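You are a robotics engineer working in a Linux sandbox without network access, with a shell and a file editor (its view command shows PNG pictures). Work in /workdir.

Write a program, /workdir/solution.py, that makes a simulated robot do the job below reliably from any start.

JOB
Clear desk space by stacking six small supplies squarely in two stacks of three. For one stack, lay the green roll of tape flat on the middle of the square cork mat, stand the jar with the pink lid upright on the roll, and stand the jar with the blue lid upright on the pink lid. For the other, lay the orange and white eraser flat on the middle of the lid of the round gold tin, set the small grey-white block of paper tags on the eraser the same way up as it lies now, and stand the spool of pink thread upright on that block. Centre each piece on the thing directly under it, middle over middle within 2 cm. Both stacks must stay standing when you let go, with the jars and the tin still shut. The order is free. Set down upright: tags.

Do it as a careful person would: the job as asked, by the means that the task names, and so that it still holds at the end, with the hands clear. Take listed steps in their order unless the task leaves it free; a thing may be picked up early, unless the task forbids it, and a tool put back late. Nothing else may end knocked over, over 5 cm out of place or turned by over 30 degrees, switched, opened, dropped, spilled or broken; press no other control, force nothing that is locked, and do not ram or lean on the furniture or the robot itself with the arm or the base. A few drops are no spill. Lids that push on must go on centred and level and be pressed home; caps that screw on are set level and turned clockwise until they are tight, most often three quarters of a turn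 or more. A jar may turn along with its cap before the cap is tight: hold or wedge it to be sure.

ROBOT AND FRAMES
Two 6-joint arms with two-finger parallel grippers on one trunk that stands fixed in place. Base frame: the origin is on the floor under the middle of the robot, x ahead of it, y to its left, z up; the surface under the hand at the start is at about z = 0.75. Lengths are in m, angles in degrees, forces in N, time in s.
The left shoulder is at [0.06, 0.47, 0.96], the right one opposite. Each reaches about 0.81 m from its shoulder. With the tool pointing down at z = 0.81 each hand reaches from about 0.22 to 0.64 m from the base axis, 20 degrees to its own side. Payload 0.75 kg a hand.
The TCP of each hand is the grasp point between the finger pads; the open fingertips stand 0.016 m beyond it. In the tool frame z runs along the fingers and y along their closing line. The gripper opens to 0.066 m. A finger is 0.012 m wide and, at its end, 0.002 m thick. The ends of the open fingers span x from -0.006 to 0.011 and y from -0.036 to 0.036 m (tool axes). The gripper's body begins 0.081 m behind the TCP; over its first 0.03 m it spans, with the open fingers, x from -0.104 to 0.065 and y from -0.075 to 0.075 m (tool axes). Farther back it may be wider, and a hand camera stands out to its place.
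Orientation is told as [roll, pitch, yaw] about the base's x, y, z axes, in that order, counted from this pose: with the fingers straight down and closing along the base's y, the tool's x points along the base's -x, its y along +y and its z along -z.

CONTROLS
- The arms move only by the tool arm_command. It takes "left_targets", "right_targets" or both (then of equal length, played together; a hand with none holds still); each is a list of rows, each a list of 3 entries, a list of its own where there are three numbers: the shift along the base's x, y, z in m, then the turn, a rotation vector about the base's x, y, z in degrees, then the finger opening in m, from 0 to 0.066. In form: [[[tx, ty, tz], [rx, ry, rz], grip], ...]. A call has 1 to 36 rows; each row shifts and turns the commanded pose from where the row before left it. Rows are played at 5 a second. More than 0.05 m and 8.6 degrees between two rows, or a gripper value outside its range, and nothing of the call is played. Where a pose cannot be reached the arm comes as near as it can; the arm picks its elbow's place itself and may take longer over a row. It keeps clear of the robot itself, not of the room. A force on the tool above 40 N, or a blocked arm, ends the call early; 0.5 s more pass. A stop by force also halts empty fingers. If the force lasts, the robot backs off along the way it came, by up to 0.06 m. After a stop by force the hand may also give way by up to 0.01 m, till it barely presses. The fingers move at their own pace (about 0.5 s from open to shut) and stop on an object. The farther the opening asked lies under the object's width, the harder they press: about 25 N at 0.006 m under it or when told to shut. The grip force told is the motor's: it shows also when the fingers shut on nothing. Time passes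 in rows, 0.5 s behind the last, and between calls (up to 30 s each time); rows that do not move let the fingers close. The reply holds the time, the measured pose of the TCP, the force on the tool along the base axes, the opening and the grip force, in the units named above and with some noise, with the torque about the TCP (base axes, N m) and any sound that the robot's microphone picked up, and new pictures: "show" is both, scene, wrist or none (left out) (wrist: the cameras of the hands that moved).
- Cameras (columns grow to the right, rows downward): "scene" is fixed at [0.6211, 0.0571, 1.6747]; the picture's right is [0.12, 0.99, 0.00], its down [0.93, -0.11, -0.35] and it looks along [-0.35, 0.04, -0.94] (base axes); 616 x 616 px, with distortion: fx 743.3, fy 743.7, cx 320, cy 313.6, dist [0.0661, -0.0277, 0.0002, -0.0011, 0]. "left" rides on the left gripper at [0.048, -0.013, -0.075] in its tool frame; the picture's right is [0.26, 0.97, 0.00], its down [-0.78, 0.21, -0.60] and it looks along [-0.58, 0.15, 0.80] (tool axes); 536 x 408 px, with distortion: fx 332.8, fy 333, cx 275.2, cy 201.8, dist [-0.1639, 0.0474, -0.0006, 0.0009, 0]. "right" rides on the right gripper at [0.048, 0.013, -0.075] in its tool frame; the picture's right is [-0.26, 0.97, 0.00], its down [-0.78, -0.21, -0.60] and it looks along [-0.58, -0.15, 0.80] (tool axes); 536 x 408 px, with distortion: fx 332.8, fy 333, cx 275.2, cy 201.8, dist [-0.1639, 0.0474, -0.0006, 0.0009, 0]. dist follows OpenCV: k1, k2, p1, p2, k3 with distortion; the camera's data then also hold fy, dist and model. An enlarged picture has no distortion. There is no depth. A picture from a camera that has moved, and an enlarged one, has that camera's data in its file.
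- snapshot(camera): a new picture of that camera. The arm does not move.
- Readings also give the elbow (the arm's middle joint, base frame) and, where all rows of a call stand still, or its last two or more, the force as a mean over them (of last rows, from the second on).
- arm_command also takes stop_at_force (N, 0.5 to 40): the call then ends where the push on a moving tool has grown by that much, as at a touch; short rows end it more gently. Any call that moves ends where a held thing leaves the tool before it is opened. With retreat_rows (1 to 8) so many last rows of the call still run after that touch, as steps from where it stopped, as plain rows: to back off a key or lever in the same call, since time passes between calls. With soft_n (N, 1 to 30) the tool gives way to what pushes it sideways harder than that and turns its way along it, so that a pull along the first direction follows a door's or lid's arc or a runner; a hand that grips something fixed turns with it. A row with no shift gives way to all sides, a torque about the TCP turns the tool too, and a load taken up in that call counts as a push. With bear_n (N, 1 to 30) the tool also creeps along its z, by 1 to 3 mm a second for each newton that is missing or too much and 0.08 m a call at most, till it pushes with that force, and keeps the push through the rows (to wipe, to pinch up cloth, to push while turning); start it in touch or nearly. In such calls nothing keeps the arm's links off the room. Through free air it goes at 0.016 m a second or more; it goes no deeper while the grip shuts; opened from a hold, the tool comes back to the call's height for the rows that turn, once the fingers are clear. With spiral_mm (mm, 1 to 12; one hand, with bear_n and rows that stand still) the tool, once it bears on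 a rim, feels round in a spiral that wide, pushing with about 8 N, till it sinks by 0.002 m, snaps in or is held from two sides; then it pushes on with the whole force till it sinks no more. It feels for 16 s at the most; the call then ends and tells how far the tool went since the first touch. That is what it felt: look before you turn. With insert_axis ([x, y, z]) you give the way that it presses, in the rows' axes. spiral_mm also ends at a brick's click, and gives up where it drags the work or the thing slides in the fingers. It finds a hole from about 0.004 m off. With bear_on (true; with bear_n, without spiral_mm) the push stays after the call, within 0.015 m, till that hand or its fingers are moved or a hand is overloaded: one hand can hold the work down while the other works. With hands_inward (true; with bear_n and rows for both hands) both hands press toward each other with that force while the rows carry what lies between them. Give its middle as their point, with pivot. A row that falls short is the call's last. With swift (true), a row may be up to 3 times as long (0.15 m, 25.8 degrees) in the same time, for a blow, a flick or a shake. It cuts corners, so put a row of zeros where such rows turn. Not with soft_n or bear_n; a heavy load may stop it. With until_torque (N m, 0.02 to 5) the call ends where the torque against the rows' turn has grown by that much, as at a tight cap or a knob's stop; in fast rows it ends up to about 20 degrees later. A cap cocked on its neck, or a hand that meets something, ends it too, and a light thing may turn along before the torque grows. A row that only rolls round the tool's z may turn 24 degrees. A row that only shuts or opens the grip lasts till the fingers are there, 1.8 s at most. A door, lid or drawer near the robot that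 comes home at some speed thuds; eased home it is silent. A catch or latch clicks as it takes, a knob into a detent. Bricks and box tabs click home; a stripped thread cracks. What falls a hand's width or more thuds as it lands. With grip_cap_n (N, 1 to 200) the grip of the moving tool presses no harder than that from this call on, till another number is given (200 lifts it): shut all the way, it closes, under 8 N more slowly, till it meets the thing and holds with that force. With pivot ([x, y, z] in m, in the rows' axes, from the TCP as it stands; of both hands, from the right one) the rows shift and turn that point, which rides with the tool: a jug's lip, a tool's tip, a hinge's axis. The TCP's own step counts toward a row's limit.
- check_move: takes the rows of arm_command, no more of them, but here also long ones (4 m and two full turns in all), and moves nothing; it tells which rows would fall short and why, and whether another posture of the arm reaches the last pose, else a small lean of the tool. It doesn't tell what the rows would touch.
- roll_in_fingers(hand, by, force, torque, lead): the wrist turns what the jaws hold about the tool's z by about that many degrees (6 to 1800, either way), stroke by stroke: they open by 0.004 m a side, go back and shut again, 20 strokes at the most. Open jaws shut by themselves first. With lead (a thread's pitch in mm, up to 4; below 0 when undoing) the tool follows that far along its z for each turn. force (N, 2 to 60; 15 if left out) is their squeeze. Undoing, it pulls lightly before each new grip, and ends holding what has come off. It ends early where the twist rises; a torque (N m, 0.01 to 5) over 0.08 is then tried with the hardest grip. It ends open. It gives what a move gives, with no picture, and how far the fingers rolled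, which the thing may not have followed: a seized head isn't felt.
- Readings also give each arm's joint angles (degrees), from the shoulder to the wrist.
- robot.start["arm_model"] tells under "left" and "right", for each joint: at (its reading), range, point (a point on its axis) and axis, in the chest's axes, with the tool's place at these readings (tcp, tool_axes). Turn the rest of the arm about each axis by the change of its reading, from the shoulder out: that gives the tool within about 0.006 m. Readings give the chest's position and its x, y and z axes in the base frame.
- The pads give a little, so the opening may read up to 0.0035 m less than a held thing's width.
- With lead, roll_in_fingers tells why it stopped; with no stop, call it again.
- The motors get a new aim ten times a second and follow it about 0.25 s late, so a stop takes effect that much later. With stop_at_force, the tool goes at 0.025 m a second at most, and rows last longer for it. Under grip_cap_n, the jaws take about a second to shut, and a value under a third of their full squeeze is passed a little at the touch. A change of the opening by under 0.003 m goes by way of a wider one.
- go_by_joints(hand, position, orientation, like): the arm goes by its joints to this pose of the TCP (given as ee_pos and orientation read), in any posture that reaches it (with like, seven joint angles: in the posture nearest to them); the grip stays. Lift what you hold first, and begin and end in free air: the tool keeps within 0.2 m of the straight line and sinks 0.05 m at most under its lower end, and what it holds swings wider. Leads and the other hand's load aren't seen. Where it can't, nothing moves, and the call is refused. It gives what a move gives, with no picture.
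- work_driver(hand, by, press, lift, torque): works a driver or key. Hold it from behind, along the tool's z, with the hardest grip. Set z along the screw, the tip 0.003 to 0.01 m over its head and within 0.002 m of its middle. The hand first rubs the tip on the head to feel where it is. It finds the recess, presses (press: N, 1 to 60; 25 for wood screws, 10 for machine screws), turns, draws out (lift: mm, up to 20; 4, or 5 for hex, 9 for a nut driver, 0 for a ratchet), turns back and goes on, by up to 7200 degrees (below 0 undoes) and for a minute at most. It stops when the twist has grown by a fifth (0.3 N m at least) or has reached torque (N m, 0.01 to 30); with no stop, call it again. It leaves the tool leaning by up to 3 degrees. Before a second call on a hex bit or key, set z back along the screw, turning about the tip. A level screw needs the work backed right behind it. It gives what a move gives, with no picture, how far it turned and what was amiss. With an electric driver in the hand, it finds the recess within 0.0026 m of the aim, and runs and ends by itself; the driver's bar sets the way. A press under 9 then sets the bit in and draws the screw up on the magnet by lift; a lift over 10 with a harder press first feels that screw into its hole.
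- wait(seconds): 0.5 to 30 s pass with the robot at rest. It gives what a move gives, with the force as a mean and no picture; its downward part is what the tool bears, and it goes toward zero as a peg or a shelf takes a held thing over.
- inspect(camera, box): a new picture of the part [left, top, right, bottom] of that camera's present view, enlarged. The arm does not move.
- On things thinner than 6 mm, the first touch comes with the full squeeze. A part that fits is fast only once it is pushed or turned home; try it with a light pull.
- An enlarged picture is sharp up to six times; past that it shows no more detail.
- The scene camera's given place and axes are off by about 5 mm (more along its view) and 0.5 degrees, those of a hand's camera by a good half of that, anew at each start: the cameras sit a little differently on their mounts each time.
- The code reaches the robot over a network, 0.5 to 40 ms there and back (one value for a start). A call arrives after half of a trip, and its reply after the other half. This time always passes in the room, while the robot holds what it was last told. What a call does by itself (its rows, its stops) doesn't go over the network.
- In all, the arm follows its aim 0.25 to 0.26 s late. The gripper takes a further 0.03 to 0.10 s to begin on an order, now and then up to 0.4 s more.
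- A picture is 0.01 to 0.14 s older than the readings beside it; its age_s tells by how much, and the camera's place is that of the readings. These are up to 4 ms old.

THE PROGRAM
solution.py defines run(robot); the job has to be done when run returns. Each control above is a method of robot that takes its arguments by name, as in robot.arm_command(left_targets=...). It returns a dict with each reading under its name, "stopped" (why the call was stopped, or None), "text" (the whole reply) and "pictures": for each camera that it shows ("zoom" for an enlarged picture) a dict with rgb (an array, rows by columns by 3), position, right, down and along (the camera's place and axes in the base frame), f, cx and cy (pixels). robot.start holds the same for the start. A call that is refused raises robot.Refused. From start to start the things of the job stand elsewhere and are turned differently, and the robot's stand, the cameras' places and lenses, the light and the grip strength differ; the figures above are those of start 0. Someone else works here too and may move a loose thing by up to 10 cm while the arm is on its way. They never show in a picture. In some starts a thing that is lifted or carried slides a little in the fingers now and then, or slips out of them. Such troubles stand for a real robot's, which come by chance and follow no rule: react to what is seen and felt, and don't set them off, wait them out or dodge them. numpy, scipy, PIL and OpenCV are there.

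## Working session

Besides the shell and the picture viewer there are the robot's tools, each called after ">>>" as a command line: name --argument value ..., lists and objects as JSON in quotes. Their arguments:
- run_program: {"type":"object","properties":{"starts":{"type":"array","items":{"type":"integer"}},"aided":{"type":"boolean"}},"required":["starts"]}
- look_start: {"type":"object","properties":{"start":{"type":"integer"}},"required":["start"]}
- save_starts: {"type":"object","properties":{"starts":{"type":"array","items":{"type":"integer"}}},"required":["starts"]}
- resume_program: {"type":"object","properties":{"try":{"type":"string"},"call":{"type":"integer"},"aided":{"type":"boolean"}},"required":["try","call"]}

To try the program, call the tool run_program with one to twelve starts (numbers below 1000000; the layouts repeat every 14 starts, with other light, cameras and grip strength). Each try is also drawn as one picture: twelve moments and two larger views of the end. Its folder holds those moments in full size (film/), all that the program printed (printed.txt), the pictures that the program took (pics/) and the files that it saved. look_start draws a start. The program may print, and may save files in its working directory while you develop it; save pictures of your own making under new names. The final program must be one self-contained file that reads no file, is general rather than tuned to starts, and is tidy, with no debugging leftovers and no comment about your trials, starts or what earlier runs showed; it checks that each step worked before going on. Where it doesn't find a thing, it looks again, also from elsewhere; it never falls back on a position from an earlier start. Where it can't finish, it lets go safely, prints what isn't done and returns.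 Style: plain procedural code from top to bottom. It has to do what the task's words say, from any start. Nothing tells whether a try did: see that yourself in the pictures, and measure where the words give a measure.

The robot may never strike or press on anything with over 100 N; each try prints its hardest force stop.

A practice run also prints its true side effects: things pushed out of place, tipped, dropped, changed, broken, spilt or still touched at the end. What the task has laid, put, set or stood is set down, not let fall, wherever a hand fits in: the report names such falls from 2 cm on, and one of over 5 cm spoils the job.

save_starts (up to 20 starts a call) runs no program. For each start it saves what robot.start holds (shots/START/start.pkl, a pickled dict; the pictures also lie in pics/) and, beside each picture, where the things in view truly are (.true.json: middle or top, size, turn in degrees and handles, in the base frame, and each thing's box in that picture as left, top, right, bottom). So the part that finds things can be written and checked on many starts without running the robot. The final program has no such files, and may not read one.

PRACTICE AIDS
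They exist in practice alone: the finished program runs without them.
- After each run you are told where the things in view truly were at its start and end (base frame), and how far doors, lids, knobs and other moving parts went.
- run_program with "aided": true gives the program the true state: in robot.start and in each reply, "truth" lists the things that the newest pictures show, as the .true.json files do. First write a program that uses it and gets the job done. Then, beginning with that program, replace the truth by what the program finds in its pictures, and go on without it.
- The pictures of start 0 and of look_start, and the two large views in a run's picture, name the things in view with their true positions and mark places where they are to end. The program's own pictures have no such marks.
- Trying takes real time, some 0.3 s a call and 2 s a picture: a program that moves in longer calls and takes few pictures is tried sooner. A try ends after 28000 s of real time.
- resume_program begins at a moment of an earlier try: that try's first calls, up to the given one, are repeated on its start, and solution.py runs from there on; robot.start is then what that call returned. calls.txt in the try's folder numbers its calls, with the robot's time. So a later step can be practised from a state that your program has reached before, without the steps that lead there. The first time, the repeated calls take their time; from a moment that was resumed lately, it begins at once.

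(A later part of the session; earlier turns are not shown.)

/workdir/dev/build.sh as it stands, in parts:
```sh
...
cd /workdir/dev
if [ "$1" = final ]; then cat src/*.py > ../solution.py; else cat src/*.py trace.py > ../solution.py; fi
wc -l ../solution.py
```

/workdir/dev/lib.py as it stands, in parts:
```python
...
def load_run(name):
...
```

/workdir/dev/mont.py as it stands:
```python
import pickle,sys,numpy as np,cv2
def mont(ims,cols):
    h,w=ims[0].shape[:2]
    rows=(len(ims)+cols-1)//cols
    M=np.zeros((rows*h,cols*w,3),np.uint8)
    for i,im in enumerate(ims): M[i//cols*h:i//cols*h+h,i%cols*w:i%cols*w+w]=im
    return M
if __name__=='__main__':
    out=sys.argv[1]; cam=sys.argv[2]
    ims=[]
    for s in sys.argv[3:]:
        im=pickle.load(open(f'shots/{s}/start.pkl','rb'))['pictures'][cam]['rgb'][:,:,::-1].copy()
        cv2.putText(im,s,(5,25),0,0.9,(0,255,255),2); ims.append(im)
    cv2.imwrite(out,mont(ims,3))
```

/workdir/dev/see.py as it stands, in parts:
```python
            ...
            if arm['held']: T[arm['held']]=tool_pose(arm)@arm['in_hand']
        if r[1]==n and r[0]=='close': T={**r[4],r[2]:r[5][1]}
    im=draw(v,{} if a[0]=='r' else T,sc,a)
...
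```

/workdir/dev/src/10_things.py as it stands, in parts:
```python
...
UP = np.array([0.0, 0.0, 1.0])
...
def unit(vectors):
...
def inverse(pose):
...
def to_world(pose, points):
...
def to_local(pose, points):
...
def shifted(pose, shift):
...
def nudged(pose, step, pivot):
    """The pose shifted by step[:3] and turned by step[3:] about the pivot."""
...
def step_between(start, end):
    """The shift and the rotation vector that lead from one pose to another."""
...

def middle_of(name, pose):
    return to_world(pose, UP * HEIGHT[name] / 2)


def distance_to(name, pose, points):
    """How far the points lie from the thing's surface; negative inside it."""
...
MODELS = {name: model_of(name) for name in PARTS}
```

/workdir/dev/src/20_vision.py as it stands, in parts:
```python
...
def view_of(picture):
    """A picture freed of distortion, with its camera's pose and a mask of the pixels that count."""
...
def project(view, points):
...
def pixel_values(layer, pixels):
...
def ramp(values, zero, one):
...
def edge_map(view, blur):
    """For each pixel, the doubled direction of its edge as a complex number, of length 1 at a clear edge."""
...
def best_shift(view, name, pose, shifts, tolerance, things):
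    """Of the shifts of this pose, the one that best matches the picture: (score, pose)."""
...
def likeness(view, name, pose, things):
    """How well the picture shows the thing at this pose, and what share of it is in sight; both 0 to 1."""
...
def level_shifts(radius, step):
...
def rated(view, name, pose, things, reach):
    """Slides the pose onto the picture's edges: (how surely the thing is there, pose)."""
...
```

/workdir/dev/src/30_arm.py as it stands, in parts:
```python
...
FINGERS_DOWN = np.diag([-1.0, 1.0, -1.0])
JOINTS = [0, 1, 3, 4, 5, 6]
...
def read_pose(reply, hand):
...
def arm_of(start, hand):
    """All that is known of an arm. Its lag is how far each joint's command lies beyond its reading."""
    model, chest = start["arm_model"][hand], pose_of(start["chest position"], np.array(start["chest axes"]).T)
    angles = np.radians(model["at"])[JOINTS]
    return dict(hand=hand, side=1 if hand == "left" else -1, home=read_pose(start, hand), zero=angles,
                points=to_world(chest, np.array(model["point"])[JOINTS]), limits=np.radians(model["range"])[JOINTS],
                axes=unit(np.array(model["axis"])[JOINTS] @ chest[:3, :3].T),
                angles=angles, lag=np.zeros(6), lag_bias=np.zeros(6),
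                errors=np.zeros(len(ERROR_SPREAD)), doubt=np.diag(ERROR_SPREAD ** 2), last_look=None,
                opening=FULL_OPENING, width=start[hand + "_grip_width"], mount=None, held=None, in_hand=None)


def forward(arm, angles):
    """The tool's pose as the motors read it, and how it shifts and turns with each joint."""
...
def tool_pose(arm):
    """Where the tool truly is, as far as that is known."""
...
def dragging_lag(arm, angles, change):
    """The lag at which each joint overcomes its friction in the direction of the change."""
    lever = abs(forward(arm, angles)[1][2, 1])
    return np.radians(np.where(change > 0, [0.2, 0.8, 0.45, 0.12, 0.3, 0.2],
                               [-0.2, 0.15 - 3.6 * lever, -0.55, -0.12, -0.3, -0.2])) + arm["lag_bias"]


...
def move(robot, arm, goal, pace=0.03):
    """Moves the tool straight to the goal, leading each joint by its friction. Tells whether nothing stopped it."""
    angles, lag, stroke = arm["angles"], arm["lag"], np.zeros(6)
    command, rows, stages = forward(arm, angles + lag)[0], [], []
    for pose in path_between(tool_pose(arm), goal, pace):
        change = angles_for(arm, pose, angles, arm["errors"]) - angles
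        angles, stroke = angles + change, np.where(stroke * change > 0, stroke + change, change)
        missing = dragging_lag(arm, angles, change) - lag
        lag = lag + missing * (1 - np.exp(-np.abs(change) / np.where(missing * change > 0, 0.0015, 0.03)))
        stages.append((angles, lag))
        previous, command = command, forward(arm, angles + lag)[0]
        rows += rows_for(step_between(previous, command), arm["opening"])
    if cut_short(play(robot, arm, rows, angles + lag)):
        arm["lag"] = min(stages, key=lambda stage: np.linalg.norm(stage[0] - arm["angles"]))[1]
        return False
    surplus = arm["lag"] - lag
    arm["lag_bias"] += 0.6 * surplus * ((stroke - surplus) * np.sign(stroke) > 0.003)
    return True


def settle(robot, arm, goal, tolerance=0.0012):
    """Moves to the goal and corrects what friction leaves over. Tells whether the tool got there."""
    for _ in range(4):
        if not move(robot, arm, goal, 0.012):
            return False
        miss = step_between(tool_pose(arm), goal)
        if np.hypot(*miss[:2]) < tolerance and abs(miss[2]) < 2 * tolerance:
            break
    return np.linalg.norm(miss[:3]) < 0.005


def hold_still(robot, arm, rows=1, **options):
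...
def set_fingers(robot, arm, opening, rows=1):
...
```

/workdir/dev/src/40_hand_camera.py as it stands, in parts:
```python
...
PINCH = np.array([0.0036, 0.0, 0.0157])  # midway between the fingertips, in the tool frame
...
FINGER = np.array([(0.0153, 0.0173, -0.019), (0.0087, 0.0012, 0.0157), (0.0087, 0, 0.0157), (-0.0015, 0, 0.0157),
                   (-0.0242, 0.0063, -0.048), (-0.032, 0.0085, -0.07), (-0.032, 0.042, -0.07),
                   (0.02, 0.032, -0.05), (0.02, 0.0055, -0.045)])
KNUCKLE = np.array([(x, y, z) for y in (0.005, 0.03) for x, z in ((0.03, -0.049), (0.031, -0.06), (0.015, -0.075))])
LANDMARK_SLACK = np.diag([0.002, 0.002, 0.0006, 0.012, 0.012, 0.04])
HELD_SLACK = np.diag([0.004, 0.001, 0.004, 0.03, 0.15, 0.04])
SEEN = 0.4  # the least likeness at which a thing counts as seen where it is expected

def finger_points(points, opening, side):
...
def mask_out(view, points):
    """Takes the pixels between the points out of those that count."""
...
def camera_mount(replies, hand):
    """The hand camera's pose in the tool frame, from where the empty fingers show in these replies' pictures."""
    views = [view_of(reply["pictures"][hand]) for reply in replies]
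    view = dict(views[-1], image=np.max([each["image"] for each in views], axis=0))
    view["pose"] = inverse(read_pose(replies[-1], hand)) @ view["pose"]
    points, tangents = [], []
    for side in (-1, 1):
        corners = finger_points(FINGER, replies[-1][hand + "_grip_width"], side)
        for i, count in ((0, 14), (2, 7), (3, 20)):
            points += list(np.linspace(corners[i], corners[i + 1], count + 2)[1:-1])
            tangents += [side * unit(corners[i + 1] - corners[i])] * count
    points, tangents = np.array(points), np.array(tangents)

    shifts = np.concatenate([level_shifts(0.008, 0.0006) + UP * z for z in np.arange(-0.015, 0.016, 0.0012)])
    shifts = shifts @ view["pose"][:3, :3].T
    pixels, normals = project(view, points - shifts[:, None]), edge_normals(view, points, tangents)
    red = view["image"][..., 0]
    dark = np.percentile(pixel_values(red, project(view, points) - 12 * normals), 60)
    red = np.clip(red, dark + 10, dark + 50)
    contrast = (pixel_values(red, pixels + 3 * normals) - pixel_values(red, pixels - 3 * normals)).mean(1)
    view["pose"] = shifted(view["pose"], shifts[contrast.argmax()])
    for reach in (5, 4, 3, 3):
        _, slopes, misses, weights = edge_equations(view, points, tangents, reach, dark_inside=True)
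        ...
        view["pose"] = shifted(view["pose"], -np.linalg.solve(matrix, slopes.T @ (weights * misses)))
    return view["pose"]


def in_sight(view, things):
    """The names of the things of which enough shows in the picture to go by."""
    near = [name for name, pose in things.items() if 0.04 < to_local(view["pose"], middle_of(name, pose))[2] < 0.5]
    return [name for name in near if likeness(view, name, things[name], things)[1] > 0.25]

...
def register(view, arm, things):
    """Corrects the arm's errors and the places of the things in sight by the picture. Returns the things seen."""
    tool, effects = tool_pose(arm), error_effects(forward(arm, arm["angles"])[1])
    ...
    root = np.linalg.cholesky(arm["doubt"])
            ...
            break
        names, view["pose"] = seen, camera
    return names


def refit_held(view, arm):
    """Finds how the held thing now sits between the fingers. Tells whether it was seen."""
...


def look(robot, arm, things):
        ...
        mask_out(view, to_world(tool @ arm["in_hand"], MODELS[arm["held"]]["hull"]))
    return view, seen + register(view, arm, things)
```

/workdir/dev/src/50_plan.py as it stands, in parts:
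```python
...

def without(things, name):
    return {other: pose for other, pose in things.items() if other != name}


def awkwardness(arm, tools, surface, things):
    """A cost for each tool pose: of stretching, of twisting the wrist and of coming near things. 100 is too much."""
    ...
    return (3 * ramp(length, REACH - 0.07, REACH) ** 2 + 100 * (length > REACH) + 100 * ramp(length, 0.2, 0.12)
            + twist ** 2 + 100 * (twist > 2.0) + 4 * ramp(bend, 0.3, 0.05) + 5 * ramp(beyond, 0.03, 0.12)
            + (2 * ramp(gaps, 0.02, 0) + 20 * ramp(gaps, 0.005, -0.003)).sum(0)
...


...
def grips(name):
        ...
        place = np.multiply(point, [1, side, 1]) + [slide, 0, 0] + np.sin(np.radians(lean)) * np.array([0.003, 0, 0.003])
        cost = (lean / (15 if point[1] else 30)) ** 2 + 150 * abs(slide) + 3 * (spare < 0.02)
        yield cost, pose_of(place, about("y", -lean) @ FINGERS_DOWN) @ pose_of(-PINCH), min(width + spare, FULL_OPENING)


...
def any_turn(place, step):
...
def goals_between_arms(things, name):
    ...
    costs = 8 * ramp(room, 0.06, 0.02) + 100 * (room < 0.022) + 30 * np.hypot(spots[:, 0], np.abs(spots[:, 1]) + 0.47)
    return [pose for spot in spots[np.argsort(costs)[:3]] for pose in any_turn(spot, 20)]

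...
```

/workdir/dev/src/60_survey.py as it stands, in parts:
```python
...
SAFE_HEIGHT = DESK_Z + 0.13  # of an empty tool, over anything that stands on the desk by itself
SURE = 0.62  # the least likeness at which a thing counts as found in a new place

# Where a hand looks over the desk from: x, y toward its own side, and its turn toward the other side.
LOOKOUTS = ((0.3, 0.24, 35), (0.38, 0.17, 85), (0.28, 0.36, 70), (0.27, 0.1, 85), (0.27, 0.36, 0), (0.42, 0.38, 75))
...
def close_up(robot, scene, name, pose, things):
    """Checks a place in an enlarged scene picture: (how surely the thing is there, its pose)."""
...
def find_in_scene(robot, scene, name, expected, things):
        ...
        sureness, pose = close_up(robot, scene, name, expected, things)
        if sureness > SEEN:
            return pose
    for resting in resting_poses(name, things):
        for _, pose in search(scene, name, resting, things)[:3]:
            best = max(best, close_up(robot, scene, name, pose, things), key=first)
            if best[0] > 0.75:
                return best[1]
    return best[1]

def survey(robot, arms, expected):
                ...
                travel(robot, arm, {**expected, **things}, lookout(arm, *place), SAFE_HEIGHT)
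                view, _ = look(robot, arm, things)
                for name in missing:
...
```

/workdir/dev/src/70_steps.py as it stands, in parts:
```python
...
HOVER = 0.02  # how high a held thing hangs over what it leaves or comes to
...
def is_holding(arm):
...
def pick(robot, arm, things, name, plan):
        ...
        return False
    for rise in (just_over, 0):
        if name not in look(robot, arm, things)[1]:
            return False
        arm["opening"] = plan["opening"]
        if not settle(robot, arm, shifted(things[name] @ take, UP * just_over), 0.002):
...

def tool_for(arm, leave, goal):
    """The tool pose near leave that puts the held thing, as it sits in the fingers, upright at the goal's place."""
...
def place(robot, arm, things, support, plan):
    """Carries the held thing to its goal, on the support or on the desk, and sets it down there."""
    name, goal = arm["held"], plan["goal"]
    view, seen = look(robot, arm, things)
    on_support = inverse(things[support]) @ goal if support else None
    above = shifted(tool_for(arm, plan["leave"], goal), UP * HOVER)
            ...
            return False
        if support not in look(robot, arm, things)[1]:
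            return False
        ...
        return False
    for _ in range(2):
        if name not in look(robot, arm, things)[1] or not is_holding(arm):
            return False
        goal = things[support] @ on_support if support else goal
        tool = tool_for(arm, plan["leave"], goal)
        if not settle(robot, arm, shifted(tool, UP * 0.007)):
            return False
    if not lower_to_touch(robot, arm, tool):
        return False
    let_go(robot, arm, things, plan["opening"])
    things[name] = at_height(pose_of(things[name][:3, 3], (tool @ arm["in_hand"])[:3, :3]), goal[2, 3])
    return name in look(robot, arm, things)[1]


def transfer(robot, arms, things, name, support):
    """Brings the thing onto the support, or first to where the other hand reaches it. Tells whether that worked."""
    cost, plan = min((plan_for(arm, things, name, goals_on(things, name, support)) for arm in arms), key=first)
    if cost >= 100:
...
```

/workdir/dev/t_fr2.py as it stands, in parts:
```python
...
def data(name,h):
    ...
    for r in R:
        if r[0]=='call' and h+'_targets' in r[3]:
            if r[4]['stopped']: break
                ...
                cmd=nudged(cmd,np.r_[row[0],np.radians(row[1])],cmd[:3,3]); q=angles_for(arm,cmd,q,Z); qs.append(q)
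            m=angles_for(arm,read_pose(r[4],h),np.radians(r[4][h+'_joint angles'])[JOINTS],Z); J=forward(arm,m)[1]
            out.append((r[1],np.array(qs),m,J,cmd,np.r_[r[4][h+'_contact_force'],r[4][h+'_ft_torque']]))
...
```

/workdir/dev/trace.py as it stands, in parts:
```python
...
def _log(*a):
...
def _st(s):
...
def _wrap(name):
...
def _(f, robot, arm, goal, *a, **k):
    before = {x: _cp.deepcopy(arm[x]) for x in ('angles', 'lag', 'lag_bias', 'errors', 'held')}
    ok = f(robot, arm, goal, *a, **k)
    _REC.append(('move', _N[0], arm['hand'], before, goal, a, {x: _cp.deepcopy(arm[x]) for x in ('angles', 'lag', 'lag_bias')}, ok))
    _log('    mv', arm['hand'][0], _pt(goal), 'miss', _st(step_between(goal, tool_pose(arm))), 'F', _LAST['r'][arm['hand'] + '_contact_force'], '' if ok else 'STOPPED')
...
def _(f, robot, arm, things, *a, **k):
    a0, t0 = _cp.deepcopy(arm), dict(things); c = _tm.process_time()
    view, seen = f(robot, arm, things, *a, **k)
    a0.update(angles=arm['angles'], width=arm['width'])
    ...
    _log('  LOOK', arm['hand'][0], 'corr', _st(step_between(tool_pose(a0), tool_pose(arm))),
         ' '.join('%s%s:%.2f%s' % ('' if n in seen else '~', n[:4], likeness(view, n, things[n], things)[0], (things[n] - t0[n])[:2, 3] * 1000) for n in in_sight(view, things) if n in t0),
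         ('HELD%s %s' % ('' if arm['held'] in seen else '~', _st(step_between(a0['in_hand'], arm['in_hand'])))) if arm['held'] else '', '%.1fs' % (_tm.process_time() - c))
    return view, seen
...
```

View /workdir/dev/a.png

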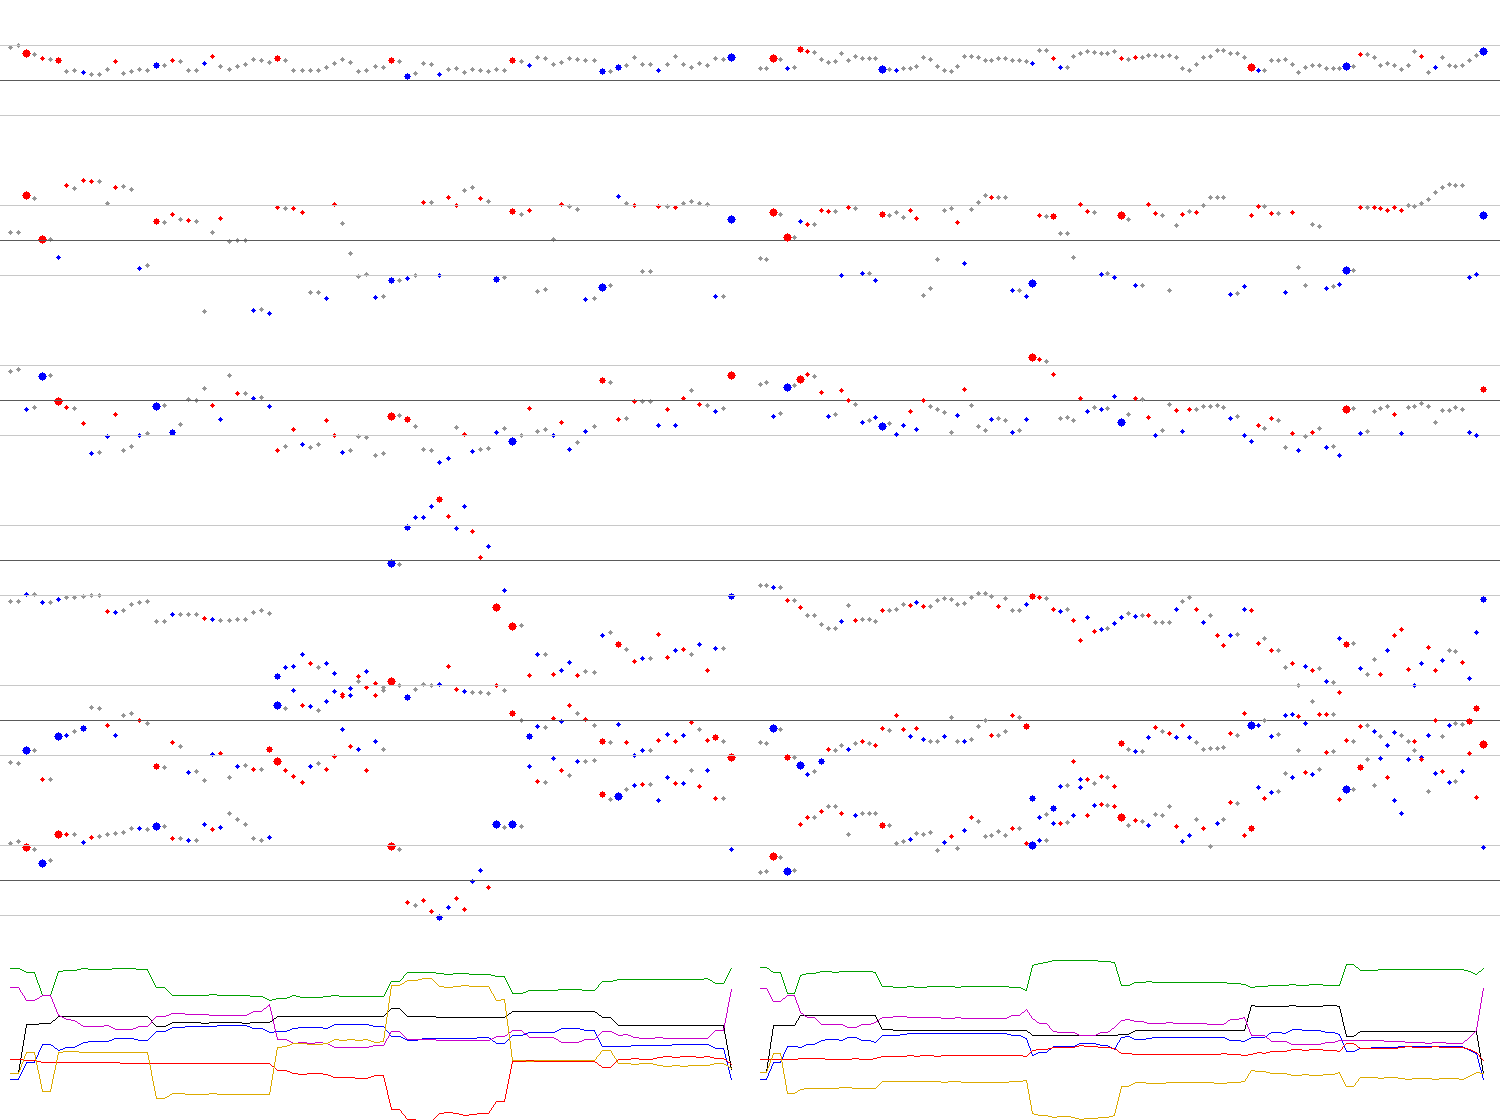

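```bash
cd /workdir/dev; cat > t_fr4.py <<'E'
from lib import *
from scipy.optimize import least_squares
np.set_printoptions(precision=2,floatmode='fixed',sign=' ')
R,PF=load_run(sys.argv[1])
for h in ('left','right'):
  arm=[r[4] for r in R if r[0]=='look' and r[4]['hand']==h][0]; C=[r for r in R if r[0]=='call' and h+'_targets' in r[3]]
  P=[read_pose(r[4],h) for r in C]; J=[forward(arm,np.radians(r[4][h+'_joint angles'])[JOINTS])[1] for r in C]
  for nm,ft,fr in (('exact',lambda t:t,lambda r:r),('r.1',lambda t:t,lambda r:np.round(r,1)),('r1',lambda t:t,lambda r:np.round(r,0)),('t1',lambda t:np.round(t,3),lambda r:r),('sum',None,None)):
    cmd=arm['home']; A=[];b=[]
    for r,p,j in zip(C,P,J):
        rows=r[3][h+'_targets']
        if ft is None: cmd=nudged(cmd,np.r_[np.sum([x[0] for x in rows],0),np.radians(np.sum([x[1] for x in rows],0))],cmd[:3,3])
        else:
          for row in rows: cmd=nudged(cmd,np.r_[ft(np.array(row[0])),np.radians(fr(np.array(row[1])))],cmd[:3,3])
        A.append(np.linalg.solve(j,block_diag(np.eye(3),cmd[:3,:3]@FINGERS_DOWN))); b.append(np.linalg.solve(j,step_between(p,cmd)))
    A=np.array(A);b=np.array(b); w=np.array([5,.7,2,5,3,4.]); x=np.linalg.lstsq((A*w[:,None]).reshape(-1,6),(b*w).ravel(),rcond=None)[0]
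    print(h,nm,x[:3]*1000,np.degrees(x[3:]),'res',np.degrees((b-A@x).std(0)),'step',np.degrees(np.median(abs(np.diff(b-A@x,axis=0)),0)))
    if nm=='exact' and h=='right':
        for r,l,q,q0 in list(zip(C[1:],np.degrees(b-A@x)[1:],C[1:],C))[3:40]: print('  ',r[1],len(r[3][h+'_targets']),l,np.delete(np.subtract(q[4][h+'_joint angles'],q0[4][h+'_joint angles']),2))
E
python3 t_fr4.py 005_start9
```

```text
left exact [ 0.63 -0.49 -7.29] [ 1.04  0.56 -0.04] res [ 0.16  1.16  0.40  0.38  0.27  0.41] step [ 0.08  0.12  0.25  0.16  0.15  0.20]
left r.1 [  0.63  -1.27 -10.03] [ 1.19  1.03 -0.19] res [ 0.21  1.16  0.45  0.64  0.34  0.73] step [ 0.07  0.11  0.22  0.18  0.19  0.23]
left r1 [  0.61   3.71 -18.70] [-5.55 -3.81  5.25] res [ 1.28  1.41  1.57  3.46  2.03  2.95] step [ 0.12  0.21  0.32  0.27  0.31  0.34]
left t1 [-0.40 -1.83 -8.19] [ 1.10  0.62 -0.03] res [ 0.34  1.16  0.60  0.42  0.38  0.57] step [ 0.08  0.17  0.23  0.13  0.16  0.18]
left sum [ 2.68 -2.65  5.48] [ 0.55  0.70  0.38] res [ 0.31  1.17  0.86  0.63  1.11  1.05] step [ 0.08  0.14  0.27  0.16  0.21  0.20]
right exact [-0.03  0.21 -7.70] [-0.75  0.93 -0.01] res [ 0.18  0.98  0.40  0.33  0.32  0.40] step [ 0.07  0.16  0.18  0.16  0.15  0.24]
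   111 12 [-0.22 -0.32 -0.52  0.02  0.07 -0.50] [ -1.00  19.60 -26.10   1.00   7.70 -51.10]
   112 1 [-0.21 -0.33 -0.49  0.02  0.05 -0.49] [ 0.00  0.00 -0.10  0.00  0.10  0.00]
   113 8 [ 0.28 -0.43  0.34 -0.02 -0.39  0.27] [ 12.40  -1.70  22.60   0.30 -21.60   5.90]
   114 3 [ 0.20 -0.64  0.68 -0.13 -0.75  0.26] [ 0.30  4.40  2.10  0.00 -6.70  0.60]
   115 1 [ 0.18 -0.65  0.61 -0.14 -0.67  0.25] [ 0.00  0.00  0.00  0.00  0.00  0.00]
   116 7 [-0.03 -0.39  0.40 -0.16 -0.49  0.14] [ 0.10  5.50  2.70  0.00 -8.60  0.60]
   117 1 [-0.10 -0.39 -0.28 -0.29 -0.16  0.29] [-0.30  0.30 -0.60 -0.10  0.30  0.00]
   118 1 [-0.08 -0.41 -0.23 -0.29 -0.20  0.30] [ 0.00  0.10 -0.10  0.00  0.00  0.00]
   119 1 [ 0.14 -2.23  0.47 -0.09 -0.04  0.08] [ 0.20 -0.40  0.30 -0.30  0.00  0.50]
   120 3 [-0.04 -0.34  0.25  0.46 -0.18 -0.65] [ 0.10  2.70  0.70 -0.10 -3.50  0.00]
   121 3 [ 0.07 -0.37  0.16  0.03 -0.02 -0.12] [-0.10  0.10  0.00  0.30 -0.10 -0.40]
   122 3 [ 0.00 -2.21 -0.46 -0.01  0.12  0.05] [ 0.00 -3.00 -0.40  0.10  3.10 -0.20]
   123 1 [-0.00 -2.20 -0.40 -0.01  0.05  0.05] [ 0.10  0.00  0.00  0.00  0.10  0.00]
   124 2 [ 0.00 -2.36 -0.39 -0.15  0.03  0.17] [ 0.00 -2.40 -0.90  0.00  3.20  0.10]
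   125 9 [-0.19 -0.36 -0.46 -0.11  0.04  0.31] [-18.00   8.70 -18.10   3.40   6.10   9.00]
   126 1 [-0.19 -0.39 -0.38 -0.10 -0.01  0.30] [ 0.00  0.00 -0.10  0.00  0.00  0.00]
   127 1 [-0.21 -0.29 -0.70 -0.09  0.45 -0.17] [-0.30  0.20 -0.30 -0.20  0.60 -0.20]
   128 1 [-0.14 -0.42 -0.44  0.07  0.04 -0.12] [ 0.00  0.10 -0.30 -0.20  0.50  0.00]
   129 2 [-0.16 -0.26  0.02  0.06 -0.18 -0.13] [-0.10  1.40  0.60  0.70 -1.70 -0.70]
   130 1 [-0.08 -0.50 -0.51  0.14  0.04  0.08] [-0.10  0.20 -0.50 -0.30  0.40  0.00]
   131 1 [ 0.16 -2.73  0.37  0.07 -0.27 -0.02] [ 0.00 -0.20  0.10  0.40 -0.30  0.10]
   132 1 [ 0.11 -2.53  0.19  0.06 -0.30  0.04] [ 0.10 -0.20  0.30  0.00  0.00  0.00]
   133 1 [-0.11 -1.66  0.05  0.22 -0.29 -0.45] [ 0.00  0.00  0.00 -0.10 -0.10  0.00]
   134 1 [-0.22 -0.24 -0.03  0.27 -0.16 -0.23] [ 0.00  0.00  0.10  0.20 -0.40 -0.60]
   135 1 [-0.23 -0.20 -0.57  0.22  0.37 -0.04] [-0.10  0.30  0.00  0.00  0.00  0.60]
   136 1 [-0.10 -0.59 -0.09  0.10 -0.31 -0.39] [-0.10  0.60 -0.60  0.00  0.10 -0.20]
   137 1 [ 0.18 -1.77  0.64  0.16 -0.30  0.08] [ 0.10 -0.30  0.70 -0.20 -0.60 -0.70]
   138 1 [ 0.19 -0.25  0.21  0.31 -0.28  0.47] [ 0.00  0.00  0.20  0.10 -0.30  0.30]
   139 1 [ 0.16 -0.03 -0.37  0.42  0.07  0.37] [ 0.00  0.10 -0.10  0.00  0.00  0.20]
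   140 1 [ 0.08  0.16 -0.49  0.41  0.27 -0.03] [ 0.00  0.10 -0.10  0.10  0.00  0.10]
   141 1 [ 0.08  0.09 -0.16  0.32 -0.17 -0.01] [ 0.00  0.20 -0.30  0.10  0.40 -0.10]
   142 1 [ 0.12  0.10 -0.15  0.05 -0.18  0.10] [-0.10  0.00  0.00  0.30  0.00 -0.20]
   143 1 [ 0.12  0.11 -0.19  0.27 -0.06 -0.03] [ 0.00  0.00  0.00 -0.20 -0.10  0.10]
   144 4 [ 0.07 -2.56 -0.62 -0.10  0.48  0.26] [ 0.20 -3.10 -0.80 -0.20  3.80  0.50]
   145 1 [ 0.07 -2.55 -0.56 -0.10  0.42  0.25] [ 0.00  0.00  0.00  0.00  0.10  0.00]
   146 3 [ 0.04 -2.60 -0.46 -0.04  0.23  0.02] [ 0.00 -4.00 -3.20 -0.40  7.10  1.10]
   147 7 [-0.27 -1.95  0.50  0.28 -0.41 -0.41] [ -6.60 -20.50  31.40   7.30 -11.40 -41.30]
right r.1 [ 0.49  0.60 -7.71] [-0.52  0.83  0.39] res [ 0.18  0.98  0.42  0.38  0.35  0.49] step [ 0.07  0.18  0.19  0.16  0.18  0.27]
right r1 [ -2.40  -1.44 -23.16] [ 1.11 -2.06 -2.31] res [ 0.41  1.23  1.87  1.55  3.17  1.40] step [ 0.09  0.19  0.25  0.29  0.28  0.31]
right t1 [ -1.90   3.22 -11.67] [-0.89  0.63 -0.00] res [ 0.42  1.25  0.89  0.43  0.44  0.65] step [ 0.08  0.16  0.21  0.16  0.17  0.24]
right sum [ 1.20  1.52 -2.54] [-1.09  0.81  0.11] res [ 0.27  0.98  0.45  0.51  0.46  0.53] step [ 0.07  0.16  0.23  0.16  0.18  0.24]
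```

```bash
cd /workdir/dev; cat > ed.py <<'E'
def edit(path,*pairs):
    p='/workdir/dev/'+path; s=open(p).read()
    for a,b in zip(pairs[::2],pairs[1::2]):
        if isinstance(a,tuple):
            i=s.index(a[0]); j=s.index(a[1],i) if a[1] else len(s); s=s[:i]+b+s[j:]
        else:
            assert s.count(a)==1,(path,s.count(a),a); s=s.replace(a,b)
    open(p,'w').write(s)
E
python3 - <<'E'
from ed import edit
edit('src/30_arm.py',
'angles=angles, lag=np.zeros(6), lag_bias=np.zeros(6),','angles=angles, lag=np.radians([0, -1.25, 0, 0, 0, 0]),',
'held=None, in_hand=None)','held=None)',
'''[0.2, 0.8, 0.45, 0.12, 0.3, 0.2],
                               [-0.2, 0.15 - 3.6 * lever, -0.55, -0.12, -0.3, -0.2])) + arm["lag_bias"]''',
'''[0.18, -0.35, 0.3, 0.1, 0.3, 0.25],
                               [-0.18, -0.95 - 3.4 * lever, -0.5, -0.1, -0.3, -0.25]))''',
'''        lag = lag + missing * (1 - np.exp(-np.abs(change) / np.where(missing * change > 0, 0.0015, 0.03)))''',
'''        lag = lag + missing * (1 - np.exp(-(change / np.where(missing * change > 0, 0.0018, 0.02)) ** 2))''',
'''    arm["lag_bias"] += 0.6 * surplus * ((stroke - surplus) * np.sign(stroke) > 0.003)''',
'''    arm["lag"] = arm["lag"] - 0.4 * surplus * ((stroke - surplus) * np.sign(stroke) > 0.004)''')
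edit('src/40_hand_camera.py',
'HELD_SLACK = np.diag([0.004, 0.001, 0.004, 0.03, 0.15, 0.04])\n','',
'''by the picture. Returns the things seen."""''','''by the picture."""''',
'''            break
        names, view["pose"] = seen, camera
    return names
''','''            return
        names, view["pose"] = seen, camera
''',
('def refit_held',None),'''def hand_view(robot, arm):
    """A new picture of the hand's camera, in which the fingers don't count."""
    view, tool = view_of(hold_still(robot, arm, show="wrist")["pictures"][arm["hand"]]), tool_pose(arm)
    view["pose"] = tool @ arm["mount"]
    for corners, side in itertools.product((FINGER, KNUCKLE), (-1, 1)):
        mask_out(view, to_world(tool, finger_points(corners, arm["width"], side)))
    return view


def marks_on(view, name, pose):
    """The clear edges that the picture shows on a thing: their points in its frame, and their directions."""
    layer = edge_map(view, 1.5) * view["free"]
    pixels = 2 * np.argwhere(np.abs(layer[::2, ::2]) > 0.25)[:, ::-1]
    rays = unit(np.c_[pixels, np.ones(len(pixels))] @ np.linalg.inv(view["lens"]).T)
    trail = to_world(view["pose"], rays[:, None] * np.arange(0.04, 0.17, 0.0015)[:, None])
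    gaps = np.maximum(distance_to(name, pose, trail), 0)
    hit = gaps.min(1) < 0.0015
    return to_local(pose, trail[hit, gaps.argmin(1)[hit]]), pixel_values(layer, pixels[hit])


def follow_held(view, arm):
    """Finds how far the held thing has slid and tipped between the fingers, by the marks it showed when taken."""
    points, directions = arm["marks"]
    camera, slide = dict(view, pose=arm["mount"]), np.zeros(6)
    for count, step, blur in ((8, 0.002, 3.4), (4, 0.0006, 1.5)):
        layer, choices = edge_map(view, blur) * view["free"], []
        shifts = slide[:3] + level_shifts(count * step, step)[:, [0, 2, 1]]
        for tip in slide[4] + 30 * step * np.arange(-count, count + 1):
            tipped = to_world(nudged(arm["as_taken"], np.array([0, 0, 0, 0, tip, 0]), PINCH), points)
            scores = (pixel_values(layer, project(camera, tipped + shifts[:, None])) @ directions.conj()).real
            scores = (scores + 10) * (1 - 5 * np.linalg.norm(shifts, axis=1) - 0.2 * abs(tip))
            choices.append((scores.max(), np.r_[shifts[scores.argmax()], 0, tip, 0]))
        slide = max(choices, key=first)[1]
    arm["in_hand"] = nudged(arm["as_taken"], slide, PINCH)


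def look(robot, arm, things):
    """Takes a hand picture and brings what is known of the arm and the things in line with it."""
    view = hand_view(robot, arm)
    if arm["held"]:
        follow_held(view, arm)
        mask_out(view, to_world(tool_pose(arm) @ arm["in_hand"], MODELS[arm["held"]]["hull"]))
    register(view, arm, things)
    return view


def spot(view, things, name, radius=0.012):
    """Tells whether the picture shows the thing about where it is expected, and corrects its place."""
    others = without(things, name)
    nearby = best_shift(view, name, things[name], level_shifts(radius, 0.001), 0.001, others)[1]
    here, there = (rated(view, name, pose, others, 0.002) for pose in (things[name], nearby))
    sureness, pose = there if there[0] > here[0] + 0.1 else here
    if sureness > SEEN:
        things[name] = pose
    return sureness > SEEN


''')
edit('src/50_plan.py','''def without(things, name):
    return {other: pose for other, pose in things.items() if other != name}


''','',
'5 * ramp(beyond, 0.03, 0.12)','6 * ramp(beyond, 0.06, 0.12)','+ twist ** 2','+ 1.5 * twist ** 2','(15 if point[1] else 30)','(12 if point[1] else 25)',
'for spot in spots[np.argsort(costs)[:3]] for pose in any_turn(spot, 20)','for place in spots[np.argsort(costs)[:3]] for pose in any_turn(place, 20)')
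edit('src/10_things.py','def middle_of','''def without(things, name):
    return {other: pose for other, pose in things.items() if other != name}


def middle_of''')
edit('src/60_survey.py','''        if sureness > SEEN:
            return pose
''','''        best = max(best, (sureness + SURE - SEEN, pose), key=first)
        if sureness > CERTAIN:
            return pose
''','''            best = max(best, close_up(robot, scene, name, pose, things), key=first)
            if best[0] > 0.75:
                return best[1]
''','''            sureness, pose = close_up(robot, scene, name, pose, things)
            best = max(best, (sureness, pose), key=first)
            if sureness > CERTAIN:
                return pose
''','view, _ = look','view = look',
'''a new place
''','''a new place
CERTAIN = 0.75  # the likeness from which on no other place is tried
''')
edit('src/70_steps.py',
('    for rise in (just_over, 0):','def tool_for'),'''    for _ in range(2):
        if not spot(look(robot, arm, things), things, name):
            return False
        arm["opening"] = plan["opening"]
        if not settle(robot, arm, shifted(things[name] @ take, UP * just_over), 0.002):
            return False
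    if not settle(robot, arm, things[name] @ take):
        return False
    set_fingers(robot, arm, 0, rows=3)
    view, tool = hand_view(robot, arm), tool_pose(arm)
    spot(view, things, name, 0.004)
    pose = things.pop(name)
    arm.update(held=name, as_taken=inverse(tool) @ pose, in_hand=inverse(tool) @ pose, marks=marks_on(view, name, pose))
    return is_holding(arm) and move(robot, arm, shifted(tool, UP * HOVER), 0.012) and is_holding(arm)


''',
'    view, seen = look(robot, arm, things)\n','    view = look(robot, arm, things)\n',
'if support not in look(robot, arm, things)[1]:','if not spot(look(robot, arm, things), things, support):',
'''        if name not in look(robot, arm, things)[1] or not is_holding(arm):
''','''        look(robot, arm, things)
        if not is_holding(arm):
''',
'return name in look(robot, arm, things)[1]','return spot(look(robot, arm, things), things, name)')
edit('src/30_arm.py','''    for _ in range(4):
        if not move(robot, arm, goal, 0.012):
            return False
        miss = step_between(tool_pose(arm), goal)
        if np.hypot(*miss[:2]) < tolerance and abs(miss[2]) < 2 * tolerance:
            break
    return np.linalg.norm(miss[:3]) < 0.005''','''    for _ in range(4):
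        miss = step_between(tool_pose(arm), goal)
        if np.linalg.norm(miss * [1, 1, 0.5, 0.03, 0.03, 0.03]) < tolerance:
            break
        if not move(robot, arm, goal, 0.012):
            return False
    return np.linalg.norm(step_between(tool_pose(arm), goal)[:3]) < 0.005''','tolerance=0.0012','tolerance=0.0014')
edit('trace.py',"'lag', 'lag_bias', 'errors'","'lag', 'errors'","('angles', 'lag', 'lag_bias')","('angles', 'lag')",
"view, seen = f(robot, arm, things, *a, **k)","view = f(robot, arm, things, *a, **k); seen = None",
"'%s%s:%.2f%s' % ('' if n in seen else '~', n[:4],","'%s:%.2f%s' % (n[:4],",
"('HELD%s %s' % ('' if arm['held'] in seen else '~', _st(step_between(a0['in_hand'], arm['in_hand']))))","('HELD %s' % _st(step_between(arm['as_taken'], arm['in_hand'])))",
"    return view, seen\n","""    return view
@_wrap('spot')
def _(f, view, things, name, *a):
    p = things[name]; r = f(view, things, name, *a)
    _REC.append(('spot', _N[0], name, view['pose'], dict(things), r))
    _log('  spot', name, r, '%.2f %.2f' % likeness(view, name, things[name], things), _st(step_between(p, things[name]))); return r
""")
edit('see.py',"        if r[1]==n and r[0]=='close'","        if r[1]==n and r[0]=='spot': T.update(r[4]); v['pose']=r[3]\n        if r[1]==n and r[0]=='close'")
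E
python3 t_plan.py 0 1 3 6 13; ./build.sh
```

```text
0 tape l 1.6 [  0 -51]>-45 | pink l 1.6 [-30 -45]>-30 | blue l 1.3 [-20 -45]>-60 | eras r 7.5 [-10  90]>60 | tags r 3.6 [-20  90]>60 | spoo r 5.2 [-40  58]>60 2.2s
1 tape l 1.6 [  0 -20]>-45 | pink l 1.7 [-30 -45]>-15 | blue l 1.8 [-30 -75]>-30 | eras r 6.6 [-10  90]>60 | tags r 2.3 [-20  90]>60 | spoo l 2.7 [-40 -41]>-60 2.2s
3 tape l 1.6 [  0 -20]>-45 | pink l 1.7 [-30 -45]>-15 | blue l 1.8 [-30 -75]>-30 | eras l 20.1 [-40 -90]>-60 | tags l 4.4 [-30 -90]>-60 | spoo r 0.8 [-20  66]>60 2.2s
6 tape l 1.6 [  0 -51]>-45 | pink l 1.6 [-30 -45]>-30 | blue l 1.5 [-30 -45]>-30 | eras r 6.7 [-10  90]>60 | tags r 11.2 [ 0 90]>60 | spoo r 1.5 [-30  64]>45 2.0s
13 tape l 2.2 [-10 -23]>-45 | pink l 3.1 [-30 -45]>-30 | blue l 1.5 [-30 -45]>-30 | eras r 7.9 [-20  90]>60 | tags r 2.9 [-20  90]>60 | spoo l 0.8 [-20 -48]>-60 RELAY[0.43 0.  ] | spoo r 1.2 [-20  45]>60 2.6s
1205 ../solution.py
```

>>> run_program --starts '[0,1,2,3]'

```text
start 0: the program ran to its end; ended at 337 s after 206 calls; force stops 0; side effects: none; picture: runs/006_start0/film.png
truly, at the start (base frame, m): insulating tape middle [0.409, 0.301, 0.759], turned 84.0 degrees; cork drying mat top [0.47, 0.174, 0.755], turned 3.0 degrees; pearl bead jar middle [0.508, 0.025, 0.788], turned -90.0 degrees; bugle bead jar middle [0.408, 0.025, 0.783], turned -90.0 degrees; pearl bead jar lid middle [0.508, 0.025, 0.823], turned -90.0 degrees; eraser middle [0.287, -0.004, 0.756], turned -90.0 degrees; candle tin lid middle [0.477, -0.125, 0.774], turned -90.0 degrees; price tag pad middle [0.382, -0.091, 0.762], turned -90.0 degrees; thread spool middle [0.358, 0.172, 0.771], turned 178.0 degrees; bugle bead jar lid middle [0.408, 0.025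, 0.813], turned -90.0 degrees; gold candle tin middle [0.477, -0.125, 0.765], turned -90.0 degrees; ring light middle [0.641, 0.164, 0.955], turned -90.0 degrees; wide glue brush middle [0.615, -0.018, 0.756], turned -86.0 degrees; cork drying mat middle [0.47, 0.174, 0.753], turned 3.0 degrees; ring light key middle [0.617, 0.17, 0.772], slid to -0.0 (shut 0.0, open 0.002)
truly, at the end (base frame, m): insulating tape middle [0.47, 0.174, 0.765], turned 80.0 degrees; pearl bead jar middle [0.471, 0.173, 0.813], turned -75.0 degrees; bugle bead jar middle [0.471, 0.172, 0.888], turned -75.0 degrees; pearl bead jar lid middle [0.471, 0.173, 0.848], turned -75.0 degrees; eraser middle [0.479, -0.125, 0.79], turned -122.0 degrees; candle tin lid middle [0.478, -0.125, 0.774], turned -90.0 degrees; price tag pad middle [0.481, -0.124, 0.808], turned -122.0 degrees; thread spool middle [0.358, 0.172, 0.771], turned 178.0 degrees; bugle bead jar lid middle [0.471, 0.172, 0.918], turned -75.0 degrees
truly, parts that move: ring light key slides from 0 (shut) to 2 (open) mm: -0 at the start, -0 to -0 on the way, -0 at the end
failed tape at call 22
failed spool at call 177
failed spool at call 188
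failed spool at call 199
The stack on the mat stands.
Not done: the spool is not on the tags.
calls 206 cpu 91

start 1: the program ran to its end; ended at 301 s after 183 calls; force stops 0; side effects: none; picture: runs/006_start1/film.png
truly, at the start (base frame, m): insulating tape middle [0.287, 0.394, 0.759], turned -140.0 degrees; cork drying mat top [0.438, 0.225, 0.755], turned -90.0 degrees; pearl bead jar middle [0.457, 0.075, 0.788], turned -90.0 degrees; bugle bead jar middle [0.357, 0.075, 0.783], turned -90.0 degrees; pearl bead jar lid middle [0.457, 0.075, 0.823], turned -90.0 degrees; eraser middle [0.251, -0.08, 0.756], turned -90.0 degrees; candle tin lid middle [0.428, -0.075, 0.774], turned -90.0 degrees; price tag pad middle [0.322, -0.107, 0.762], turned -90.0 degrees; thread spool middle [0.29, 0.226, 0.771], turned 124.0 degrees; bugle bead jar lid middle [0.357, 0.075, 0.813], turned -90.0 degrees; gold candle tin middle [0.428, -0.075, 0.765], turned -90.0 degrees; ring light middle [0.591, 0.214, 0.955], turned -90.0 degrees; cork drying mat middle [0.438, 0.225, 0.753], turned -90.0 degrees; wide glue brush middle [0.565, 0.032, 0.756], turned -86.0 degrees; ring light key middle [0.567, 0.22, 0.772], slid to -0.0 (shut 0.0, open 0.002); long dinner candle middle [0.576, -0.345, 0.761], turned -180.0 degrees
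truly, at the end (base frame, m): insulating tape middle [0.441, 0.224, 0.765], turned -162.0 degrees; cork drying mat top [0.438, 0.225, 0.755], turned -90.0 degrees; pearl bead jar middle [0.444, 0.222, 0.813], turned -90.0 degrees; bugle bead jar middle [0.444, 0.223, 0.888], turned -85.0 degrees; pearl bead jar lid middle [0.444, 0.222, 0.848], turned -90.0 degrees; eraser middle [0.429, -0.074, 0.79], turned -121.0 degrees; candle tin lid middle [0.427, -0.075, 0.774], turned -90.0 degrees; price tag pad middle [0.43, -0.072, 0.808], turned -121.0 degrees; thread spool middle [0.29, 0.226, 0.771], turned 124.0 degrees; bugle bead jar lid middle [0.444, 0.223, 0.918], turned -85.0 degrees
truly, parts that move: ring light key slides from 0 (shut) to 2 (open) mm: -0 at the start, -0 to -0 on the way, -0 at the end
failed spool at call 161
failed spool at call 169
failed spool at call 177
The stack on the mat stands.
Not done: the spool is not on the tags.
calls 183 cpu 83

start 2: the program ran to its end; ended at 293 s after 181 calls; force stops 0; side effects: none; picture: runs/006_start2/film.png
truly, at the start (base frame, m): insulating tape middle [0.316, 0.166, 0.759], turned 178.0 degrees; cork drying mat top [0.438, 0.175, 0.755], turned -90.0 degrees; pearl bead jar middle [0.457, 0.025, 0.788], turned -90.0 degrees; bugle bead jar middle [0.357, 0.025, 0.783], turned -90.0 degrees; pearl bead jar lid middle [0.457, 0.025, 0.823], turned -90.0 degrees; eraser middle [0.236, 0.005, 0.756], turned -90.0 degrees; candle tin lid middle [0.428, -0.125, 0.774], turned -90.0 degrees; price tag pad middle [0.306, -0.238, 0.762], turned -90.0 degrees; thread spool middle [0.301, 0.018, 0.771], turned -35.0 degrees; ring light middle [0.591, 0.164, 0.955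], turned -90.0 degrees; bugle bead jar lid middle [0.357, 0.025, 0.813], turned -90.0 degrees; gold candle tin middle [0.428, -0.125, 0.765], turned -90.0 degrees; cork drying mat middle [0.438, 0.175, 0.753], turned -90.0 degrees; ring light key middle [0.567, 0.17, 0.772], slid to -0.0 (shut 0.0, open 0.002); wide glue brush middle [0.565, -0.018, 0.756], turned -86.0 degrees; brush water cup middle [0.705, 0.162, 0.793], turned -90.0 degrees
truly, at the end (base frame, m): insulating tape middle [0.439, 0.174, 0.765], turned 161.0 degrees; cork drying mat top [0.438, 0.175, 0.755], turned -90.0 degrees; pearl bead jar middle [0.44, 0.172, 0.813], turned -89.0 degrees; bugle bead jar middle [0.439, 0.17, 0.888], turned -104.0 degrees; pearl bead jar lid middle [0.44, 0.172, 0.848], turned -89.0 degrees; eraser middle [0.43, -0.125, 0.79], turned -90.0 degrees; candle tin lid middle [0.428, -0.125, 0.774], turned -90.0 degrees; price tag pad middle [0.431, -0.124, 0.808], turned -90.0 degrees; thread spool middle [0.431, -0.123, 0.841], turned -36.0 degrees; bugle bead jar lid middle [0.439, 0.17, 0.918], turned -104.0 degrees; long dinner candle middle [0.576, -0.395, 0.761], turned -180.0 degrees
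truly, parts that move: ring light key slides from 0 (shut) to 2 (open) mm: -0 at the start, -0 to -0 on the way, -0 at the end
The stack on the mat stands.
The stack on the tin stands.
calls 181 cpu 86

start 3: the program ran to its end; ended at 330 s after 205 calls; force stops 0; side effects: none; picture: runs/006_start3/film.png
truly, at the start (base frame, m): insulating tape middle [0.346, 0.395, 0.759], turned -50.0 degrees; cork drying mat top [0.438, 0.225, 0.755], turned -90.0 degrees; pearl bead jar middle [0.458, 0.075, 0.788], turned -90.0 degrees; bugle bead jar middle [0.358, 0.075, 0.783], turned -90.0 degrees; pearl bead jar lid middle [0.458, 0.075, 0.823], turned -90.0 degrees; eraser middle [0.362, -0.073, 0.756], turned -90.0 degrees; candle tin lid middle [0.427, -0.075, 0.774], turned -90.0 degrees; price tag pad middle [0.287, 0.019, 0.762], turned -90.0 degrees; thread spool middle [0.27, 0.08, 0.771], turned 81.0 degrees; bugle bead jar lid middle [0.358, 0.075, 0.813], turned -90.0 degrees; ring light middle [0.591, 0.214, 0.955], turned -90.0 degrees; gold candle tin middle [0.427, -0.075, 0.765], turned -90.0 degrees; cork drying mat middle [0.438, 0.225, 0.753], turned -90.0 degrees; ring light key middle [0.567, 0.22, 0.772], slid to -0.0 (shut 0.0, open 0.002); wide glue brush middle [0.565, 0.032, 0.756], turned -86.0 degrees; brush water cup middle [0.705, 0.212, 0.793], turned -90.0 degrees
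truly, at the end (base frame, m): insulating tape middle [0.44, 0.225, 0.765], turned -82.0 degrees; cork drying mat top [0.438, 0.225, 0.755], turned -90.0 degrees; pearl bead jar middle [0.441, 0.222, 0.813], turned -90.0 degrees; bugle bead jar middle [0.441, 0.221, 0.888], turned -89.0 degrees; pearl bead jar lid middle [0.441, 0.222, 0.848], turned -90.0 degrees; eraser middle [0.43, -0.078, 0.79], turned -60.0 degrees; candle tin lid middle [0.428, -0.075, 0.774], turned -90.0 degrees; price tag pad middle [0.432, -0.081, 0.808], turned -61.0 degrees; thread spool middle [0.431, -0.081, 0.841], turned 66.0 degrees; bugle bead jar lid middle [0.441, 0.221, 0.918], turned -89.0 degrees
truly, parts that move: ring light key slides from 0 (shut) to 2 (open) mm: -0 at the start, -0 to -0 on the way, -0 at the end
failed tags at call 131
The stack on the mat stands.
The stack on the tin stands.
calls 205 cpu 87
```

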